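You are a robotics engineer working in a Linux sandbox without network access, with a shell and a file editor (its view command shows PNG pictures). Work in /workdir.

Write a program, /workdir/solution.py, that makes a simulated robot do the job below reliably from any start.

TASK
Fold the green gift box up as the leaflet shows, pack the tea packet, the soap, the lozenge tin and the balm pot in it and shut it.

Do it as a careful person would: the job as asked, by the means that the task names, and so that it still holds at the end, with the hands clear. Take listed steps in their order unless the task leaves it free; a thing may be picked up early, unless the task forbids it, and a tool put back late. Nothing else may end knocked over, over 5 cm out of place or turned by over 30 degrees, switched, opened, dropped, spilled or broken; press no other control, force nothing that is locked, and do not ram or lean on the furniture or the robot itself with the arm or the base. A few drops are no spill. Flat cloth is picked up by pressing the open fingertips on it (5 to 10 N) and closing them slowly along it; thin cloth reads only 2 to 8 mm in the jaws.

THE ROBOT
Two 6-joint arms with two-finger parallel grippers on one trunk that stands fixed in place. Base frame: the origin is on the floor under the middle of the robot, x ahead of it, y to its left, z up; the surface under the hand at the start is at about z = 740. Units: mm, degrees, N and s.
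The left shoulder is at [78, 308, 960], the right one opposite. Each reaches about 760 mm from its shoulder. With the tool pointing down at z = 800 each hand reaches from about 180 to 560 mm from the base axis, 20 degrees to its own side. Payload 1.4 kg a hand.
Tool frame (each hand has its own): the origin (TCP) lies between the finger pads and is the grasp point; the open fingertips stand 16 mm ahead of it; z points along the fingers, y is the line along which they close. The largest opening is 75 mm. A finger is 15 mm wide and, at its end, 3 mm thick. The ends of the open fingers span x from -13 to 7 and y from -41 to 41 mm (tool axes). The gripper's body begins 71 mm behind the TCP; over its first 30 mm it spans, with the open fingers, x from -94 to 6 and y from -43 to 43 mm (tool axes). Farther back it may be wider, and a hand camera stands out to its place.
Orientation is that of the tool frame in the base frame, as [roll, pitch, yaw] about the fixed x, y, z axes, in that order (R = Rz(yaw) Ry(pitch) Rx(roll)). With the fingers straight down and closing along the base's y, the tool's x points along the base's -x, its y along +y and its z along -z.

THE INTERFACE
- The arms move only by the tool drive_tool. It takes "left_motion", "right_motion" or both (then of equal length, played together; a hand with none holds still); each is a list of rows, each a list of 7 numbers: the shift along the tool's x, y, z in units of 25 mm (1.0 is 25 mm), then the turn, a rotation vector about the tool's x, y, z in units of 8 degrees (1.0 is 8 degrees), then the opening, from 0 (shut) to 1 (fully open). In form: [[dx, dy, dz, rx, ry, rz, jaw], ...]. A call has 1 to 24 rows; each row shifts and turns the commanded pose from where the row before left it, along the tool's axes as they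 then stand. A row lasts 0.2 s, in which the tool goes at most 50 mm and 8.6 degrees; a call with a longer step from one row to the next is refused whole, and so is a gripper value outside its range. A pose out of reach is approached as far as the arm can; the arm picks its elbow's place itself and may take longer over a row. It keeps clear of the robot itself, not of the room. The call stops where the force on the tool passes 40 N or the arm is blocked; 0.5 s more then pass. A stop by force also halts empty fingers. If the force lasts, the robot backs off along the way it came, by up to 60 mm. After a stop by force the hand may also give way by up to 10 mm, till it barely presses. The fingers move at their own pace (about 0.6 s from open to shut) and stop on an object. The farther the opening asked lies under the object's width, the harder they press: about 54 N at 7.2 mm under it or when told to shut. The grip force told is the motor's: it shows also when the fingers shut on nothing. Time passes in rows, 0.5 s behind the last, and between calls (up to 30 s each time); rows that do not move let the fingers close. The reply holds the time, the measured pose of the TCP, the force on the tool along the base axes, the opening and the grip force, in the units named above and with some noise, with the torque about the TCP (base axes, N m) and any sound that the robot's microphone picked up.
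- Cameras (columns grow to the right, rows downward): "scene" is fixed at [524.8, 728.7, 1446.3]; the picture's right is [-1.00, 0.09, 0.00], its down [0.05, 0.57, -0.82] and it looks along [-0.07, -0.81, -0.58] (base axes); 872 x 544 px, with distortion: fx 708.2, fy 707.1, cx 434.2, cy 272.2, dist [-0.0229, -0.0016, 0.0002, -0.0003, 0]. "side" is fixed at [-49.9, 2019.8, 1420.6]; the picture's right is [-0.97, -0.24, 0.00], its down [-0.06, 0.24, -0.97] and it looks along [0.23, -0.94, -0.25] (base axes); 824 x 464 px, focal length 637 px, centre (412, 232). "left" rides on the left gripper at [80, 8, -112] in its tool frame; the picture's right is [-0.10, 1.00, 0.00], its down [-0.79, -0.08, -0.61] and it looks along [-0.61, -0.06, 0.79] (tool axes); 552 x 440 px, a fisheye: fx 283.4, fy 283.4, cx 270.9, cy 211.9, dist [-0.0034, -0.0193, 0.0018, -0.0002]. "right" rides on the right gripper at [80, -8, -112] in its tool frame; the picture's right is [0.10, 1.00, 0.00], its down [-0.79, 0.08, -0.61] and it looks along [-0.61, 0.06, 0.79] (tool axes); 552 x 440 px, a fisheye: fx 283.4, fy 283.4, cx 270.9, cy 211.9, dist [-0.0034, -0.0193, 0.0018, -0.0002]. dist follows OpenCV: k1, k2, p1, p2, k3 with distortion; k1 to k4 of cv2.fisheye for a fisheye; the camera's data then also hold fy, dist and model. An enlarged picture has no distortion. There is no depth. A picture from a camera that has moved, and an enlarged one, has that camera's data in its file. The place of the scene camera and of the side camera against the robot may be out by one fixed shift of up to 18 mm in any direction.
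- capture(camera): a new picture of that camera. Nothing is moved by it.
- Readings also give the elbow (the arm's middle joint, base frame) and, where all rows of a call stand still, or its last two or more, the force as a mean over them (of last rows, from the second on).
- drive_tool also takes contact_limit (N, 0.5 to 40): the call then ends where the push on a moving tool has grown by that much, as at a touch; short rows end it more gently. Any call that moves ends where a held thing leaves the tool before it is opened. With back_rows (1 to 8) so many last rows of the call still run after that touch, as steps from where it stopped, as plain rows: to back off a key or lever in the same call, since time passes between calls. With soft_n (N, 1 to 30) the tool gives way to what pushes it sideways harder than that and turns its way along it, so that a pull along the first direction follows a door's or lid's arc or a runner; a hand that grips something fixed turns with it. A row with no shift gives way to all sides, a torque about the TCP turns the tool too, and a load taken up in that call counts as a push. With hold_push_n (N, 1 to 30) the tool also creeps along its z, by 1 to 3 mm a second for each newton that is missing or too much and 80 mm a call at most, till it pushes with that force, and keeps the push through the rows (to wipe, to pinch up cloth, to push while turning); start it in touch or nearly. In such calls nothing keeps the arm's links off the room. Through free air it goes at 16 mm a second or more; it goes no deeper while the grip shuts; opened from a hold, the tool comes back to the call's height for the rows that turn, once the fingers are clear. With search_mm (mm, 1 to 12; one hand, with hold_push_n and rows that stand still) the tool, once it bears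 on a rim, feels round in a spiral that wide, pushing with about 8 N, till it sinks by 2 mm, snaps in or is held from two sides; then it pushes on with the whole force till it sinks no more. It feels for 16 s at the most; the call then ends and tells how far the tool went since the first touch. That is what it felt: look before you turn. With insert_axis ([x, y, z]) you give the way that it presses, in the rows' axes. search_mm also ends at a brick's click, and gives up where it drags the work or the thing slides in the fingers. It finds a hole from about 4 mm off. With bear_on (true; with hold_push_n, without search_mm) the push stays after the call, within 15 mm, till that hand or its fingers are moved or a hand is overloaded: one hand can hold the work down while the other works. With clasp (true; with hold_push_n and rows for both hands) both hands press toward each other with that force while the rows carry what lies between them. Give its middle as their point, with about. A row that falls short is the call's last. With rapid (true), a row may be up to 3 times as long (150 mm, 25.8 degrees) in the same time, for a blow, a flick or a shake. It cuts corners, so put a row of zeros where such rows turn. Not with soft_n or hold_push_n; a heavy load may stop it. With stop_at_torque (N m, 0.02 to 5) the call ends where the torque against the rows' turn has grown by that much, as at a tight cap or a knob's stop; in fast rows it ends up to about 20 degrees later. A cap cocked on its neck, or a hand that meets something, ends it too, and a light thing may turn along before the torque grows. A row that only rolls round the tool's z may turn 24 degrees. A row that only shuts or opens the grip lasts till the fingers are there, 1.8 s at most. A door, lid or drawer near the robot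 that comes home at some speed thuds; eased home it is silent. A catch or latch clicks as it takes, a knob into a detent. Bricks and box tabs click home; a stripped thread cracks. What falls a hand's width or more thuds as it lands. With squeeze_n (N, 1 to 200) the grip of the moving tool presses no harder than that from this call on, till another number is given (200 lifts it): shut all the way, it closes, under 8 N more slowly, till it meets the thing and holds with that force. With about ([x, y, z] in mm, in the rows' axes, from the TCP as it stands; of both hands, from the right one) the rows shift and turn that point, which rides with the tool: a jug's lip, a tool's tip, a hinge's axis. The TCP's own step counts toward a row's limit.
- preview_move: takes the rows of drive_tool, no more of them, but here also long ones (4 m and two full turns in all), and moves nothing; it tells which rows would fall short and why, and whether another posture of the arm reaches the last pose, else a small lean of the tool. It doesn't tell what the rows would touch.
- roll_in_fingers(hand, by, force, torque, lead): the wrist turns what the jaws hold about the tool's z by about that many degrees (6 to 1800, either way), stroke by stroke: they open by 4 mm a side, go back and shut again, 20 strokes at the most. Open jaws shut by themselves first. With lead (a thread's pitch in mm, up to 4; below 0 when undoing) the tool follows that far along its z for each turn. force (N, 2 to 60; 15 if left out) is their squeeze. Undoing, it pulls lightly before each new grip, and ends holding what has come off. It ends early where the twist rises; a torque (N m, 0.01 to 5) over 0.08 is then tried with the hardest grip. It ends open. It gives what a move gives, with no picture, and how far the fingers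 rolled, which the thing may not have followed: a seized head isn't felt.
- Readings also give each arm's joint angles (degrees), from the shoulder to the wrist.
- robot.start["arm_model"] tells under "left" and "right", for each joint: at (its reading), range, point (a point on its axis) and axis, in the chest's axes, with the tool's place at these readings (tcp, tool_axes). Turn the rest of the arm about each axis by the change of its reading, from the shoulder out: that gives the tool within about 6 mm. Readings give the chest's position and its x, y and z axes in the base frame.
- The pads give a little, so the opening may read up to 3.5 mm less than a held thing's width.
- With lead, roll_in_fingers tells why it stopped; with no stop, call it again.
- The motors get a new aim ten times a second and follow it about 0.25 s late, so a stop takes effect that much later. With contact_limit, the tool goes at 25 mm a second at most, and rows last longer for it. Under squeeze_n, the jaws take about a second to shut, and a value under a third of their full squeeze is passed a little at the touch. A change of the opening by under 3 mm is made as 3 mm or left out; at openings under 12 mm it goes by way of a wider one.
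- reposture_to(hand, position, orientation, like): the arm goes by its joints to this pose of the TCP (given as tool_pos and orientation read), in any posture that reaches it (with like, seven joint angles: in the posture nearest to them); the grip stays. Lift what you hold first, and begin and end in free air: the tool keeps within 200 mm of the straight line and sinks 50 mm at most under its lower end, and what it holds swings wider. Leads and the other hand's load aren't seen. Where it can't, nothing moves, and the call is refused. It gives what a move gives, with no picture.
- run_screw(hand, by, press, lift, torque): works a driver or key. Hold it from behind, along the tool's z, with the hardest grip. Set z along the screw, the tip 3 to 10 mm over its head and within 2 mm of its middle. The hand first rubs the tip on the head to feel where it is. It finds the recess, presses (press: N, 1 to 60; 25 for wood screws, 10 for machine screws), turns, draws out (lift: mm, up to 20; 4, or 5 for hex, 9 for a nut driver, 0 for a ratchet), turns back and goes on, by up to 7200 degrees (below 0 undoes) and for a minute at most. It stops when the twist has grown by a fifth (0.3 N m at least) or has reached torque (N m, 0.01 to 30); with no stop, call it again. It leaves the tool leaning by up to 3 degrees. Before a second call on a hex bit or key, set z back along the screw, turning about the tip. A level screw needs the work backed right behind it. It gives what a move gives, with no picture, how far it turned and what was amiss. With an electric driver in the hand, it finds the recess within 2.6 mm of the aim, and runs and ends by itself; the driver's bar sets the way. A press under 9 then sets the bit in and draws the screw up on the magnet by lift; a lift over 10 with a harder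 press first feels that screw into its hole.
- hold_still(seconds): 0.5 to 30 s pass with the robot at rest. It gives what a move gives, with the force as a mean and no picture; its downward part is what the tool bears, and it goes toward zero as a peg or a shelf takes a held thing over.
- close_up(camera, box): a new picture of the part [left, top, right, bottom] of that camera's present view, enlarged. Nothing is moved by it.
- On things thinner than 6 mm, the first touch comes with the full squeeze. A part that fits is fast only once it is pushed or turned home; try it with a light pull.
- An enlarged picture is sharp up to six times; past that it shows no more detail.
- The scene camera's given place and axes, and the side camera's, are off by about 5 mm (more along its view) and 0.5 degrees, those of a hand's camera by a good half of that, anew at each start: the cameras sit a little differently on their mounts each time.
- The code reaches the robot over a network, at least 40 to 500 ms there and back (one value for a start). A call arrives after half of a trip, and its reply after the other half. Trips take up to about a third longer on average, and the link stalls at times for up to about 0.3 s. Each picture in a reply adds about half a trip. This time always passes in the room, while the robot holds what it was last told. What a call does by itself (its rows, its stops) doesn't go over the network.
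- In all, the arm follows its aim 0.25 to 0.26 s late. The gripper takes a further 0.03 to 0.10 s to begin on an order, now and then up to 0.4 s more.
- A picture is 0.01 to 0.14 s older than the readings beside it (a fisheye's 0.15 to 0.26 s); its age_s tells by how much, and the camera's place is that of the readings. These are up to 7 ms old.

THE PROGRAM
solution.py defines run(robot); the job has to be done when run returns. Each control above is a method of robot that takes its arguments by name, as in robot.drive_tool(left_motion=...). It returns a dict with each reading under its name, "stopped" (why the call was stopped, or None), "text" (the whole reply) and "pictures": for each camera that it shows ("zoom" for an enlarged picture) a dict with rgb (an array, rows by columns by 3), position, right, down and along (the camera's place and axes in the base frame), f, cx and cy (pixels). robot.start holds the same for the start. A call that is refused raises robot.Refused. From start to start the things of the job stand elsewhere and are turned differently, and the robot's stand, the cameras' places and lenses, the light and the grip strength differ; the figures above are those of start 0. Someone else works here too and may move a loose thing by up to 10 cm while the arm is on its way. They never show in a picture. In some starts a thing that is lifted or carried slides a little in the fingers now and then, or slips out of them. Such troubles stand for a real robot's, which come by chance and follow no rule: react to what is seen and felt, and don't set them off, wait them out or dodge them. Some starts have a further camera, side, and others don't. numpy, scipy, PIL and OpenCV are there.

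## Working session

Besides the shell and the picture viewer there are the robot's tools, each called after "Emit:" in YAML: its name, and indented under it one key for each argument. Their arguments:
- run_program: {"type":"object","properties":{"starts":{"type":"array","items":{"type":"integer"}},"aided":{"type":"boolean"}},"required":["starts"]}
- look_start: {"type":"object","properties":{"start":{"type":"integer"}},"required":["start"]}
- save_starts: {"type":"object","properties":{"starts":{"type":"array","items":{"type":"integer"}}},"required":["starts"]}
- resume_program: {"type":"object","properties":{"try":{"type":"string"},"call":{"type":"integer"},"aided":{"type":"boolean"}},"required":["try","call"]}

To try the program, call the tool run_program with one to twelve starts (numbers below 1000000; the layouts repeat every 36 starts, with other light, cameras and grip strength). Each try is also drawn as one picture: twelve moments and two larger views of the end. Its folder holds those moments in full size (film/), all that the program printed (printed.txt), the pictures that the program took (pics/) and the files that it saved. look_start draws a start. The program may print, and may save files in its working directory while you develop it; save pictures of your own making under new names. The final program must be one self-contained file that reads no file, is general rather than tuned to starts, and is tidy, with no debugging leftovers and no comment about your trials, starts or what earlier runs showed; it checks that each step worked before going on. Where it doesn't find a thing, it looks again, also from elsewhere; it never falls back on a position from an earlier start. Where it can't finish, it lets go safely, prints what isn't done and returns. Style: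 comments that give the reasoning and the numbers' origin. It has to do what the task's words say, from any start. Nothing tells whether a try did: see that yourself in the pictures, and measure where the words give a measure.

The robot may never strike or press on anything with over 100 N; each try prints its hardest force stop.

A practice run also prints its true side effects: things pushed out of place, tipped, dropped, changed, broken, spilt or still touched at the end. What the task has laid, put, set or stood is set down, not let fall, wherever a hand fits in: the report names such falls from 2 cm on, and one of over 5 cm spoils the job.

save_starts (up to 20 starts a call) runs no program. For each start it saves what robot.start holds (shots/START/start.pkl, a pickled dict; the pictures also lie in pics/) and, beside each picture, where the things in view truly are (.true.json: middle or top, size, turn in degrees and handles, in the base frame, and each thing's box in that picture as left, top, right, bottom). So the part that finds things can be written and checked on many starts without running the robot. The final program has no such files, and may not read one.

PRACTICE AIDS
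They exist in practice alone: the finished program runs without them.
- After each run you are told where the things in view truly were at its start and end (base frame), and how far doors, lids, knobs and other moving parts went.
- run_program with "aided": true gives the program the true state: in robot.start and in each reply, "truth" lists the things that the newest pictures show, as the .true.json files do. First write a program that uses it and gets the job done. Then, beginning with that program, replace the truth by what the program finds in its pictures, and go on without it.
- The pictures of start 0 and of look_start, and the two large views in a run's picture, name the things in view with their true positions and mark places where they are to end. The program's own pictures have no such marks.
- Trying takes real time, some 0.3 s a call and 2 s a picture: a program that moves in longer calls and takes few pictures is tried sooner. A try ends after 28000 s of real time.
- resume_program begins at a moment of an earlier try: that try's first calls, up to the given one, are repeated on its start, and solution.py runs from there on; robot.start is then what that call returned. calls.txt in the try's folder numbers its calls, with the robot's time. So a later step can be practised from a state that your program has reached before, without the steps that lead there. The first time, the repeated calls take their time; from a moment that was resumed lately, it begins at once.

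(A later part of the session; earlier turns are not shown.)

Emit:
run_program:
  starts: [56,68,92,104,128,140]
  aided: true

```text
start 56: the program ran to its end; ended at 1250 s after 762 calls; force stops 0; side effects: none; picture: runs/086_start56/film.png
truly, at the start (base frame, mm): green gift box middle [286.0, -210.0, 741.0], turned -178.0 degrees; tea packet middle [242.0, 127.0, 758.0], turned -115.0 degrees; green gift box inside top [286.0, -212.0, 742.0], turned -178.0 degrees; soap middle [285.0, 213.0, 758.0], turned -115.0 degrees; lozenge tin middle [360.0, 175.0, 757.0], turned -115.0 degrees; balm pot middle [317.0, 90.0, 757.0], turned -117.0 degrees; goods board middle [301.0, 151.0, 744.0], turned -117.0 degrees; green gift box wall top middle [282.0, -83.0, 741.0], turned to -0.0 degrees (shut 90.0, open 0.0); green gift box front wall middle [283.0, -110.0, 741.0], turned to -0.0 degrees (shut 90.0, open 0.0); green gift box inner wall middle [282.0, -56.0, 741.0], turned to -0.0 degrees (shut 90.0, open 0.0); yellow t-shirt middle [532.0, 212.0, 774.0], its own corners (two of the hem, then the upper outer ends) [[471.0, 215.0, 742.0], [529.0, 215.0, 741.0], [557.0, 116.0, 741.0], [495.0, 286.0, 741.0]], the middle of its top edge [614.0, 190.0, 742.0], 19% lying open; green gift box right front ear middle [173.0, -111.0, 741.0], turned to -0.0 degrees (shut 90.0, open 0.0); green gift box left front ear middle [393.0, -105.0, 741.0], turned to -0.0 degrees (shut 90.0, open 0.0); green gift box right side middle [175.0, -213.0, 741.0], turned to 0.0 degrees (shut 90.0, open 0.0); green gift box left side middle [397.0, -207.0, 741.0], turned to 0.0 degrees (shut 90.0, open 0.0); green gift box back wall middle [289.0, -310.0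, 741.0], turned to -0.0 degrees (shut 90.0, open 0.0)
truly, at the end (base frame, mm): green gift box middle [372.0, -114.0, 741.0], turned 179.0 degrees; green gift box inside top [372.0, -116.0, 742.0], turned 179.0 degrees; soap middle [407.0, -92.0, 752.0], turned 179.0 degrees; lozenge tin middle [339.0, -87.0, 751.0], turned 180.0 degrees; goods board middle [301.0, 152.0, 744.0], turned -117.0 degrees; leaflet middle [564.0, -320.0, 873.0], turned -92.0 degrees; green gift box right back ear middle [312.0, -186.0, 765.0], turned to 89.7 degrees (shut 90.0, open 0.0); green gift box back wall middle [371.0, -191.0, 766.0], turned to 87.6 degrees (shut 90.0, open 0.0); yellow t-shirt middle [532.0, 212.0, 774.0], its own corners (two of the hem, then the upper outer ends) [[471.0, 215.0, 742.0], [529.0, 215.0, 741.0], [557.0, 116.0, 741.0], [495.0, 286.0, 741.0]], the middle of its top edge [614.0, 190.0, 742.0], 19% lying open; green gift box left back ear middle [430.0, -188.0, 765.0], turned to 90.1 degrees (shut 90.0, open 0.0); green gift box lid middle [372.0, -121.0, 787.0], turned to 94.8 degrees (shut 90.0, open 0.0); green gift box right lid wing middle [292.0, -117.0, 768.0], turned to 97.1 degrees (shut 90.0, open 0.0); green gift box right side middle [286.0, -113.0, 766.0], turned to 89.7 degrees (shut 90.0, open 0.0); green gift box left lid wing middle [453.0, -119.0, 768.0], turned to 96.1 degrees (shut 90.0, open 0.0); green gift box left side middle [458.0, -116.0, 766.0], turned to 91.5 degrees (shut 90.0, open 0.0); green gift box wall top middle [374.0, -41.0, 790.0], turned to 84.4 degrees (shut 90.0, open 0.0)
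truly, parts that move: green gift box wall top turns from 90 (shut) to 0 (open) degrees: -0 at the start, -0 to 111.5 on the way, 84.4 at the end; green gift box front wall turns from 90 (shut) to 0 (open) degrees: -0 at the start, -0.2 to 90.6 on the way, 89.4 at the end; green gift box inner wall turns from 90 (shut) to 0 (open) degrees: -0 at the start, -0 to 106.7 on the way, 94.7 at the end; green gift box right front ear turns from 90 (shut) to 0 (open) degrees: -0 at the start, -27.8 to 160.2 on the way, 89.6 at the end; green gift box left front ear turns from 90 (shut) to 0 (open) degrees: -0 at the start, -23 to 162.5 on the way, 89.6 at the end; green gift box right side turns from 90 (shut) to 0 (open) degrees: 0 at the start, 0 to 150.2 on the way, 89.7 at the end; green gift box left side turns from 90 (shut) to 0 (open) degrees: 0 at the start, 0 to 148.2 on the way, 91.5 at the end; green gift box back wall turns from 90 (shut) to 0 (open) degrees: -0 at the start, -0.9 to 90.5 on the way, 87.6 at the end

start 68: the program ran to its end; ended at 1267 s after 856 calls; force stops 0; side effects: none; picture: runs/086_start68/film.png
truly, at the start (base frame, mm): green gift box middle [309.0, -162.0, 741.0], turned 110.0 degrees; tea packet middle [485.0, 75.0, 758.0], turned -139.0 degrees; green gift box inside top [307.0, -163.0, 742.0], turned 110.0 degrees; soap middle [560.0, 135.0, 758.0], turned -139.0 degrees; lozenge tin middle [612.0, 69.0, 757.0], turned -139.0 degrees; balm pot middle [538.0, 9.0, 757.0], turned -141.0 degrees; green gift box front wall middle [403.0, -128.0, 741.0], turned to -0.0 degrees (shut 90.0, open 0.0); green gift box wall top middle [428.0, -118.0, 741.0], turned to -0.0 degrees (shut 90.0, open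 0.0); green gift box left side middle [347.0, -266.0, 741.0], turned to 0.0 degrees (shut 90.0, open 0.0); green gift box left front ear middle [443.0, -231.0, 741.0], turned to -0.0 degrees (shut 90.0, open 0.0); green gift box inner wall middle [453.0, -109.0, 741.0], turned to -0.0 degrees (shut 90.0, open 0.0); green gift box back wall middle [215.0, -197.0, 741.0], turned to -0.0 degrees (shut 90.0, open 0.0); green gift box right side middle [270.0, -58.0, 741.0], turned to 0.0 degrees (shut 90.0, open 0.0); green gift box right front ear middle [366.0, -23.0, 741.0], turned to -0.0 degrees (shut 90.0, open 0.0); green gift box left back ear middle [254.0, -300.0, 741.0], turned to 0.0 degrees (shut 90.0, open 0.0); green gift box right back ear middle [177.0, -93.0, 741.0], turned to 0.0 degrees (shut 90.0, open 0.0)
truly, at the end (base frame, mm): green gift box middle [332.0, -5.0, 741.0], turned 177.0 degrees; tea packet middle [308.0, -33.0, 752.0], turned -3.0 degrees; green gift box inside top [332.0, -7.0, 742.0], turned 177.0 degrees; soap middle [370.0, 16.0, 752.0], turned -3.0 degrees; lozenge tin middle [301.0, 27.0, 751.0], turned 178.0 degrees; balm pot middle [369.0, -39.0, 752.0], turned -170.0 degrees; green gift box lid middle [332.0, -12.0, 788.0], turned to 93.6 degrees (shut 90.0, open 0.0); green gift box back wall middle [328.0, -82.0, 766.0], turned to 87.7 degrees (shut 90.0, open 0.0); green gift box right back ear middle [269.0, -75.0, 765.0], turned to 89.6 degrees (shut 90.0, open 0.0); green gift box right lid wing middle [252.0, -5.0, 769.0], turned to 96.6 degrees (shut 90.0, open 0.0); green gift box left back ear middle [388.0, -81.0, 766.0], turned to 90.6 degrees (shut 90.0, open 0.0); green gift box right side middle [246.0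, -1.0, 766.0], turned to 90.1 degrees (shut 90.0, open 0.0); green gift box wall top middle [336.0, 68.0, 790.0], turned to 84.4 degrees (shut 90.0, open 0.0); green gift box left lid wing middle [412.0, -13.0, 769.0], turned to 95.3 degrees (shut 90.0, open 0.0); green gift box left side middle [419.0, -10.0, 766.0], turned to 89.6 degrees (shut 90.0, open 0.0); green gift box lid flap middle [335.0, 60.0, 766.0], turned to 86.1 degrees (shut 90.0, open 0.0)
truly, parts that move: green gift box front wall turns from 90 (shut) to 0 (open) degrees: -0 at the start, -0.1 to 101.6 on the way, 89.4 at the end; green gift box wall top turns from 90 (shut) to 0 (open) degrees: -0 at the start, -0 to 104.7 on the way, 84.4 at the end; green gift box left side turns from 90 (shut) to 0 (open) degrees: 0 at the start, 0 to 143.5 on the way, 89.6 at the end; green gift box left front ear turns from 90 (shut) to 0 (open) degrees: -0 at the start, -17.3 to 160.5 on the way, 89.6 at the end; green gift box inner wall turns from 90 (shut) to 0 (open) degrees: -0 at the start, -0 to 108.1 on the way, 94.7 at the end; green gift box back wall turns from 90 (shut) to 0 (open) degrees: -0 at the start, -0.6 to 90.6 on the way, 87.7 at the end; green gift box right side turns from 90 (shut) to 0 (open) degrees: 0 at the start, 0 to 146.9 on the way, 90.1 at the end; green gift box right front ear turns from 90 (shut) to 0 (open) degrees: -0 at the start, -26.5 to 158.8 on the way, 89.6 at the end

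start 92: the program ran to its end; ended at 1408 s after 876 calls; force stops 0; side effects: none; picture: runs/086_start92/film.png
truly, at the start (base frame, mm): green gift box middle [286.0, -210.0, 741.0], turned -178.0 degrees; tea packet middle [242.0, 127.0, 758.0], turned -115.0 degrees; green gift box inside top [286.0, -212.0, 742.0], turned -178.0 degrees; soap middle [285.0, 213.0, 758.0], turned -115.0 degrees; lozenge tin middle [360.0, 175.0, 757.0], turned -115.0 degrees; balm pot middle [317.0, 90.0, 757.0], turned -117.0 degrees; green gift box front wall middle [283.0, -110.0, 741.0], turned to -0.0 degrees (shut 90.0, open 0.0); green gift box wall top middle [282.0, -83.0, 741.0], turned to -0.0 degrees (shut 90.0, open 0.0); green gift box inner wall middle [282.0, -56.0, 741.0], turned to -0.0 degrees (shut 90.0, open 0.0); green gift box left front ear middle [393.0, -105.0, 741.0], turned to -0.0 degrees (shut 90.0, open 0.0); green gift box left side middle [397.0, -207.0, 741.0], turned to 0.0 degrees (shut 90.0, open 0.0); green gift box right front ear middle [173.0, -111.0, 741.0], turned to -0.0 degrees (shut 90.0, open 0.0); green gift box right side middle [175.0, -213.0, 741.0], turned to 0.0 degrees (shut 90.0, open 0.0); goods board middle [301.0, 151.0, 744.0], turned -117.0 degrees; green gift box back wall middle [289.0, -310.0, 741.0], turned to -0.0 degrees (shut 90.0, open 0.0); green gift box left back ear middle [399.0, -306.0, 741.0], turned to 0.0 degrees (shut 90.0, open 0.0)
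truly, at the end (base frame, mm): green gift box middle [355.0, -189.0, 741.0], turned 177.0 degrees; tea packet middle [328.0, -218.0, 752.0], turned 177.0 degrees; green gift box inside top [355.0, -190.0, 742.0], turned 177.0 degrees; soap middle [388.0, -166.0, 752.0], turned 178.0 degrees; lozenge tin middle [316.0, -160.0, 751.0], turned 178.0 degrees; balm pot middle [394.0, -224.0, 752.0], turned -175.0 degrees; green gift box right back ear middle [293.0, -259.0, 765.0], turned to 89.5 degrees (shut 90.0, open 0.0); green gift box back wall middle [352.0, -265.0, 766.0], turned to 87.7 degrees (shut 90.0, open 0.0); green gift box left back ear middle [412.0, -264.0, 765.0], turned to 89.7 degrees (shut 90.0, open 0.0); green gift box lid middle [355.0, -195.0, 787.0], turned to 94.9 degrees (shut 90.0, open 0.0); goods board middle [301.0, 153.0, 744.0], turned -116.0 degrees; leaflet middle [563.0, -321.0, 873.0], turned -92.0 degrees; green gift box right lid wing middle [275.0, -189.0, 768.0], turned to 96.0 degrees (shut 90.0, open 0.0); green gift box right side middle [269.0, -185.0, 766.0], turned to 90.0 degrees (shut 90.0, open 0.0); yellow t-shirt middle [532.0, 212.0, 774.0], its own corners (two of the hem, then the upper outer ends) [[471.0, 215.0, 742.0], [529.0, 215.0, 741.0], [557.0, 116.0, 741.0], [495.0, 286.0, 741.0]], the middle of its top edge [614.0, 190.0, 742.0], 19% lying open; green gift box left lid wing middle [436.0, -196.0, 768.0], turned to 95.6 degrees (shut 90.0, open 0.0)
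truly, parts that move: green gift box front wall turns from 90 (shut) to 0 (open) degrees: -0 at the start, -0.1 to 101 on the way, 89.5 at the end; green gift box wall top turns from 90 (shut) to 0 (open) degrees: -0 at the start, -0 to 98.4 on the way, 83.2 at the end; green gift box inner wall turns from 90 (shut) to 0 (open) degrees: -0 at the start, -0.1 to 108.5 on the way, 95.9 at the end; green gift box left front ear turns from 90 (shut) to 0 (open) degrees: -0 at the start, -3.8 to 161.4 on the way, 89.6 at the end; green gift box left side turns from 90 (shut) to 0 (open) degrees: 0 at the start, 0 to 137.7 on the way, 89.6 at the end; green gift box right front ear turns from 90 (shut) to 0 (open) degrees: -0 at the start, -19.8 to 160.4 on the way, 89.6 at the end; green gift box right side turns from 90 (shut) to 0 (open) degrees: 0 at the start, 0 to 144.4 on the way, 90 at the end; green gift box back wall turns from 90 (shut) to 0 (open) degrees: -0 at the start, -0.5 to 90.6 on the way, 87.7 at the end

start 104: the program ran to its end; ended at 1390 s after 822 calls; force stops 0; side effects: none; picture: runs/086_start104/film.png
truly, at the start (base frame, mm): green gift box middle [309.0, -162.0, 741.0], turned 110.0 degrees; tea packet middle [485.0, 75.0, 758.0], turned -139.0 degrees; green gift box inside top [307.0, -163.0, 742.0], turned 110.0 degrees; soap middle [560.0, 135.0, 758.0], turned -139.0 degrees; lozenge tin middle [612.0, 70.0, 757.0], turned -139.0 degrees; balm pot middle [538.0, 9.0, 757.0], turned -141.0 degrees; green gift box right side middle [270.0, -58.0, 741.0], turned to 0.0 degrees (shut 90.0, open 0.0); green gift box front wall middle [403.0, -127.0, 741.0], turned to -0.0 degrees (shut 90.0, open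 0.0); green gift box back wall middle [215.0, -197.0, 741.0], turned to -0.0 degrees (shut 90.0, open 0.0); green gift box right front ear middle [366.0, -23.0, 741.0], turned to -0.0 degrees (shut 90.0, open 0.0); green gift box wall top middle [428.0, -118.0, 741.0], turned to -0.0 degrees (shut 90.0, open 0.0); green gift box right back ear middle [177.0, -93.0, 741.0], turned to 0.0 degrees (shut 90.0, open 0.0); green gift box left side middle [347.0, -266.0, 741.0], turned to 0.0 degrees (shut 90.0, open 0.0); green gift box inner wall middle [453.0, -109.0, 741.0], turned to -0.0 degrees (shut 90.0, open 0.0); green gift box left front ear middle [443.0, -230.0, 741.0], turned to -0.0 degrees (shut 90.0, open 0.0); green gift box left back ear middle [254.0, -300.0, 741.0], turned to 0.0 degrees (shut 90.0, open 0.0)
truly, at the end (base frame, mm): green gift box middle [322.0, -9.0, 741.0], turned 179.0 degrees; tea packet middle [299.0, -37.0, 752.0], turned -1.0 degrees; green gift box inside top [322.0, -11.0, 742.0], turned 179.0 degrees; soap middle [362.0, 16.0, 752.0], turned -1.0 degrees; lozenge tin middle [297.0, 20.0, 751.0], turned -1.0 degrees; balm pot middle [357.0, -41.0, 752.0], turned -170.0 degrees; leaflet middle [484.0, -441.0, 873.0], turned -145.0 degrees; green gift box wall top middle [324.0, 64.0, 790.0], turned to 84.4 degrees (shut 90.0, open 0.0); green gift box front wall middle [324.0, 67.0, 766.0], turned to 89.4 degrees (shut 90.0, open 0.0); green gift box right front ear middle [267.0, 65.0, 765.0], turned to 89.6 degrees (shut 90.0, open 0.0); green gift box inner wall middle [324.0, 61.0, 766.0], turned to 94.7 degrees (shut 90.0, open 0.0); green gift box lid flap middle [324.0, 57.0, 765.0], turned to 85.7 degrees (shut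 90.0, open 0.0); green gift box left front ear middle [381.0, 63.0, 766.0], turned to 89.6 degrees (shut 90.0, open 0.0); green gift box back wall middle [321.0, -86.0, 766.0], turned to 87.6 degrees (shut 90.0, open 0.0); green gift box right back ear middle [261.0, -81.0, 765.0], turned to 89.5 degrees (shut 90.0, open 0.0); green gift box lid middle [322.0, -15.0, 788.0], turned to 94.1 degrees (shut 90.0, open 0.0)
truly, parts that move: green gift box right side turns from 90 (shut) to 0 (open) degrees: 0 at the start, 0 to 143.4 on the way, 89.9 at the end; green gift box front wall turns from 90 (shut) to 0 (open) degrees: -0 at the start, -0.3 to 90.5 on the way, 89.4 at the end; green gift box back wall turns from 90 (shut) to 0 (open) degrees: -0 at the start, -0.3 to 90.6 on the way, 87.6 at the end; green gift box right front ear turns from 90 (shut) to 0 (open) degrees: -0 at the start, -16.9 to 156.6 on the way, 89.6 at the end; green gift box wall top turns from 90 (shut) to 0 (open) degrees: -0 at the start, -0.2 to 100.9 on the way, 84.4 at the end; green gift box right back ear turns from 90 (shut) to 0 (open) degrees: 0 at the start, -16.8 to 160.6 on the way, 89.5 at the end; green gift box left side turns from 90 (shut) to 0 (open) degrees: 0 at the start, 0 to 140.8 on the way, 89.6 at the end; green gift box inner wall turns from 90 (shut) to 0 (open) degrees: -0 at the start, -0.1 to 108.9 on the way, 94.7 at the end

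start 128: the program ran to its end; ended at 137 s after 99 calls; force stops 0; side effects: none; picture: runs/086_start128/film.png
truly, at the start (base frame, mm): green gift box middle [286.0, -210.0, 741.0], turned -178.0 degrees; tea packet middle [242.0, 127.0, 758.0], turned -115.0 degrees; green gift box inside top [286.0, -212.0, 742.0], turned -178.0 degrees; soap middle [285.0, 213.0, 758.0], turned -115.0 degrees; lozenge tin middle [360.0, 175.0, 757.0], turned -115.0 degrees; balm pot middle [317.0, 90.0, 757.0], turned -117.0 degrees; green gift box wall top middle [282.0, -83.0, 741.0], turned to -0.0 degrees (shut 90.0, open 0.0); green gift box front wall middle [283.0, -110.0, 741.0], turned to -0.0 degrees (shut 90.0, open 0.0); green gift box inner wall middle [282.0, -56.0, 741.0], turned to -0.0 degrees (shut 90.0, open 0.0); goods board middle [301.0, 151.0, 744.0], turned -117.0 degrees; green gift box left front ear middle [393.0, -105.0, 741.0], turned to -0.0 degrees (shut 90.0, open 0.0); green gift box left side middle [397.0, -207.0, 741.0], turned to 0.0 degrees (shut 90.0, open 0.0); yellow t-shirt middle [532.0, 212.0, 774.0], its own corners (two of the hem, then the upper outer ends) [[471.0, 215.0, 742.0], [529.0, 215.0, 741.0], [557.0, 116.0, 741.0], [495.0, 286.0, 741.0]], the middle of its top edge [614.0, 190.0, 742.0], 19% lying open; green gift box right front ear middle [173.0, -111.0, 741.0], turned to -0.0 degrees (shut 90.0, open 0.0); green gift box right side middle [175.0, -213.0, 741.0], turned to 0.0 degrees (shut 90.0, open 0.0); green gift box back wall middle [289.0, -310.0, 741.0], turned to -0.0 degrees (shut 90.0, open 0.0)
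truly, at the end (base frame, mm): green gift box middle [262.0, -226.0, 741.0], turned -175.0 degrees; tea packet middle [242.0, 127.0, 758.0], turned -115.0 degrees; green gift box inside top [262.0, -228.0, 743.0], turned -175.0 degrees; soap middle [285.0, 213.0, 758.0], turned -115.0 degrees; lozenge tin middle [360.0, 175.0, 757.0], turned -115.0 degrees; balm pot middle [317.0, 90.0, 757.0], turned -117.0 degrees; green gift box lid flap middle [286.0, -512.0, 741.0], turned to -0.0 degrees (shut 90.0, open 0.0); green gift box lid middle [278.0, -421.0, 741.0], turned to 0.0 degrees (shut 90.0, open 0.0); green gift box right lid wing middle [178.0, -433.0, 741.0], turned to 0.0 degrees (shut 90.0, open 0.0); green gift box left lid wing middle [379.0, -416.0, 741.0], turned to 0.0 degrees (shut 90.0, open 0.0); goods board middle [301.0, 151.0, 744.0], turned -117.0 degrees; green gift box back wall middle [270.0, -326.0, 741.0], turned to -0.0 degrees (shut 90.0, open 0.0); green gift box right back ear middle [160.0, -334.0, 741.0], turned to 0.1 degrees (shut 90.0, open 0.0); green gift box left back ear middle [366.0, -317.0, 763.0], turned to 0.0 degrees (shut 90.0, open 0.0); yellow t-shirt middle [532.0, 212.0, 774.0], its own corners (two of the hem, then the upper outer ends) [[471.0, 215.0, 742.0], [529.0, 215.0, 741.0], [557.0, 116.0, 741.0], [495.0, 286.0, 741.0]], the middle of its top edge [614.0, 190.0, 742.0], 19% lying open; green gift box right side middle [152.0, -235.0, 741.0], turned to 0.0 degrees (shut 90.0, open 0.0)
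truly, parts that move: green gift box wall top turns from 90 (shut) to 0 (open) degrees: -0 at the start, -0 to -0 on the way, -0 at the end; green gift box front wall turns from 90 (shut) to 0 (open) degrees: -0 at the start, -0 to 0.2 on the way, 0 at the end; green gift box inner wall turns from 90 (shut) to 0 (open) degrees: -0 at the start, -0 to -0 on the way, -0 at the end; green gift box left front ear turns from 90 (shut) to 0 (open) degrees: -0 at the start, -0 to -0 on the way, 0 at the end; green gift box left side turns from 90 (shut) to 0 (open) degrees: 0 at the start, 0 to 129.2 on the way, 65.1 at the end; green gift box right front ear turns from 90 (shut) to 0 (open) degrees: -0 at the start, -0 to 0.1 on the way, 0.1 at the end; green gift box right side turns from 90 (shut) to 0 (open) degrees: 0 at the start, 0 to 0 on the way, 0 at the end; green gift box back wall turns from 90 (shut) to 0 (open) degrees: -0 at the start, -0 to 0.1 on the way, -0 at the end

start 140: the program ran to its end; ended at 1304 s after 825 calls; force stops 0; side effects: none; picture: runs/086_start140/film.png
truly, at the start (base frame, mm): green gift box middle [309.0, -162.0, 741.0], turned 110.0 degrees; tea packet middle [485.0, 75.0, 758.0], turned -139.0 degrees; green gift box inside top [307.0, -163.0, 742.0], turned 110.0 degrees; soap middle [560.0, 135.0, 758.0], turned -139.0 degrees; lozenge tin middle [612.0, 69.0, 757.0], turned -139.0 degrees; balm pot middle [538.0, 9.0, 757.0], turned -141.0 degrees; green gift box right side middle [270.0, -58.0, 741.0], turned to 0.0 degrees (shut 90.0, open 0.0); green gift box front wall middle [403.0, -128.0, 741.0], turned to -0.0 degrees (shut 90.0, open 0.0); green gift box right front ear middle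 [366.0, -23.0, 741.0], turned to -0.0 degrees (shut 90.0, open 0.0); green gift box wall top middle [428.0, -118.0, 741.0], turned to -0.0 degrees (shut 90.0, open 0.0); green gift box back wall middle [215.0, -197.0, 741.0], turned to -0.0 degrees (shut 90.0, open 0.0); green gift box right back ear middle [177.0, -93.0, 741.0], turned to 0.0 degrees (shut 90.0, open 0.0); green gift box inner wall middle [453.0, -109.0, 741.0], turned to -0.0 degrees (shut 90.0, open 0.0); green gift box left side middle [347.0, -266.0, 741.0], turned to 0.0 degrees (shut 90.0, open 0.0); green gift box left front ear middle [443.0, -231.0, 741.0], turned to -0.0 degrees (shut 90.0, open 0.0); green gift box left back ear middle [254.0, -300.0, 741.0], turned to 0.0 degrees (shut 90.0, open 0.0)
truly, at the end (base frame, mm): green gift box middle [326.0, -7.0, 741.0], turned 178.0 degrees; tea packet middle [303.0, -37.0, 752.0], turned -2.0 degrees; green gift box inside top [326.0, -9.0, 742.0], turned 178.0 degrees; soap middle [369.0, 17.0, 752.0], turned -1.0 degrees; lozenge tin middle [295.0, 36.0, 751.0], turned 178.0 degrees; balm pot middle [363.0, -40.0, 752.0], turned -175.0 degrees; leaflet middle [481.0, -440.0, 873.0], turned -145.0 degrees; green gift box wall top middle [328.0, 66.0, 790.0], turned to 85.1 degrees (shut 90.0, open 0.0); green gift box right front ear middle [271.0, 68.0, 766.0], turned to 89.6 degrees (shut 90.0, open 0.0); green gift box front wall middle [328.0, 69.0, 766.0], turned to 89.4 degrees (shut 90.0, open 0.0); green gift box inner wall middle [328.0, 63.0, 766.0], turned to 94.1 degrees (shut 90.0, open 0.0); green gift box lid flap middle [328.0, 59.0, 763.0], turned to 84.8 degrees (shut 90.0, open 0.0); green gift box left front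 ear middle [385.0, 64.0, 765.0], turned to 89.6 degrees (shut 90.0, open 0.0); green gift box back wall middle [323.0, -84.0, 766.0], turned to 87.6 degrees (shut 90.0, open 0.0); green gift box right back ear middle [264.0, -78.0, 765.0], turned to 89.4 degrees (shut 90.0, open 0.0); green gift box lid middle [326.0, -13.0, 787.0], turned to 94.9 degrees (shut 90.0, open 0.0)
truly, parts that move: green gift box right side turns from 90 (shut) to 0 (open) degrees: 0 at the start, 0 to 145.5 on the way, 89.7 at the end; green gift box front wall turns from 90 (shut) to 0 (open) degrees: -0 at the start, -0.1 to 99 on the way, 89.4 at the end; green gift box right front ear turns from 90 (shut) to 0 (open) degrees: -0 at the start, -16.1 to 157.1 on the way, 89.6 at the end; green gift box wall top turns from 90 (shut) to 0 (open) degrees: -0 at the start, -0 to 105 on the way, 85.1 at the end; green gift box back wall turns from 90 (shut) to 0 (open) degrees: -0 at the start, -0.4 to 90.6 on the way, 87.6 at the end; green gift box right back ear turns from 90 (shut) to 0 (open) degrees: 0 at the start, -16.7 to 160.7 on the way, 89.4 at the end; green gift box inner wall turns from 90 (shut) to 0 (open) degrees: -0 at the start, -0 to 108.7 on the way, 94.1 at the end; green gift box left side turns from 90 (shut) to 0 (open) degrees: 0 at the start, 0 to 147 on the way, 90.2 at the end
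```

```bash
cd /workdir/src; cp -r /workdir/src /workdir/dev/src_v12; ./l2 086.128 | cut -c1-400 | tail -60
```

```text
== 086_start128
1  look s  191/192 292 -209 182  
4  look r  207/212 286 -210 182  
7  look rs  330/359 278 -211 182  
8  NOTE right hand row 18 (row 18: the arm would meet the robot's body; short by 5.0 mm and 5.0 degrees) J -10 -16 143 37 85 10
11  look l  135/136 278 -212 182  
14  look ls  377/428 278 -212 182  
18  look tea packet 380 [0.56, 0.57, 0.3, 0.24, 0.26, 0.22, 0.56, 0.38, 0.54] [-10.6  -1. ] 2
18  look soap 380 [0.79, 0.82, 0.72, 0.45, 0.45, 0.23, 0.42, 0.44, 0.4] [-12.8  -2.3] 5
18  look lozenge tin 380 [0.74, 0.67, 0.53] [-11.    1.7] 1
18  look balm pot 380 [0.75, 0.59, 0.42] [-8.7  1. ] 0
19 room [(-2, -136), (88, 795), (178, 464), (-92, 47)]
21  look r  151/152 279 -211 182  
34  look rs  335/407 284 -210 182  
19 pinch ls | 290 -209 181
36  look r  154/155 283 -210 182  
47  look rs  326/405 270 -209 184  
34 pinch ls | 275 -208 183
49  look r  145/145 270 -209 184  
57  look rs  324/408 262 -210 185  
47 pinch ls | 266 -209 185
59  look r  146/147 261 -210 185  
73  look rs  314/404 258 -210 185  
57 pinch ls | 262 -209 185
84  look rs FAILED 0/0 279 -516 185  PLACE [ 261.9 -226.3  184.9] 
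86  look rs FAILED 0/0 279 -516 185  PLACE [ 261.9 -226.3  184.9] 
93  look rs FAILED 0/0 279 -516 185  PLACE [ 261.9 -226.3  184.9] 
96  look rs FAILED 0/0 279 -516 185  PLACE [ 261.9 -226.3  184.9] 
99  look rs FAILED 0/0 279 -516 185  PLACE [ 261.9 -226.1  184.8] 
73 slide 263,-494,185 !! the box is lost from sight
73 flatten ls !! the box is lost from sight
TROUBLE the box is lost from sight
end 99 137.2 real 221
```

```bash
cd /workdir/src; wc -l *.py
```

```text
   411 a_core.py
   130 b_box.py
   439 c_see.py
   151 d_goods.py
    13 e1.py
     8 e2.py
    19 e3.py
     3 e4.py
    25 e5.py
    94 e6.py
    15 e7.py
   302 e_bench.py
     6 ed.py
   359 f_fold.py
     5 full.py
   231 g_job.py
    13 h_run.py
    16 mos.py
    23 off.py
     8 t1.py
    15 t10.py
    11 t11.py
     4 t12.py
    14 t13.py
    14 t14.py
    10 t15.py
    29 t16.py
    14 t17.py
    31 t18.py
    28 t19.py
    19 t2.py
    23 t20.py
    27 t21.py
    25 t22.py
    18 t23.py
     8 t24.py
    15 t25.py
     5 t26.py
    11 t3.py
    18 t4.py
    11 t5.py
     8 t6.py
    27 t7.py
    10 t8.py
    27 t9.py
    42 y_draw.py
    96 z_dev.py
  2831 total
```

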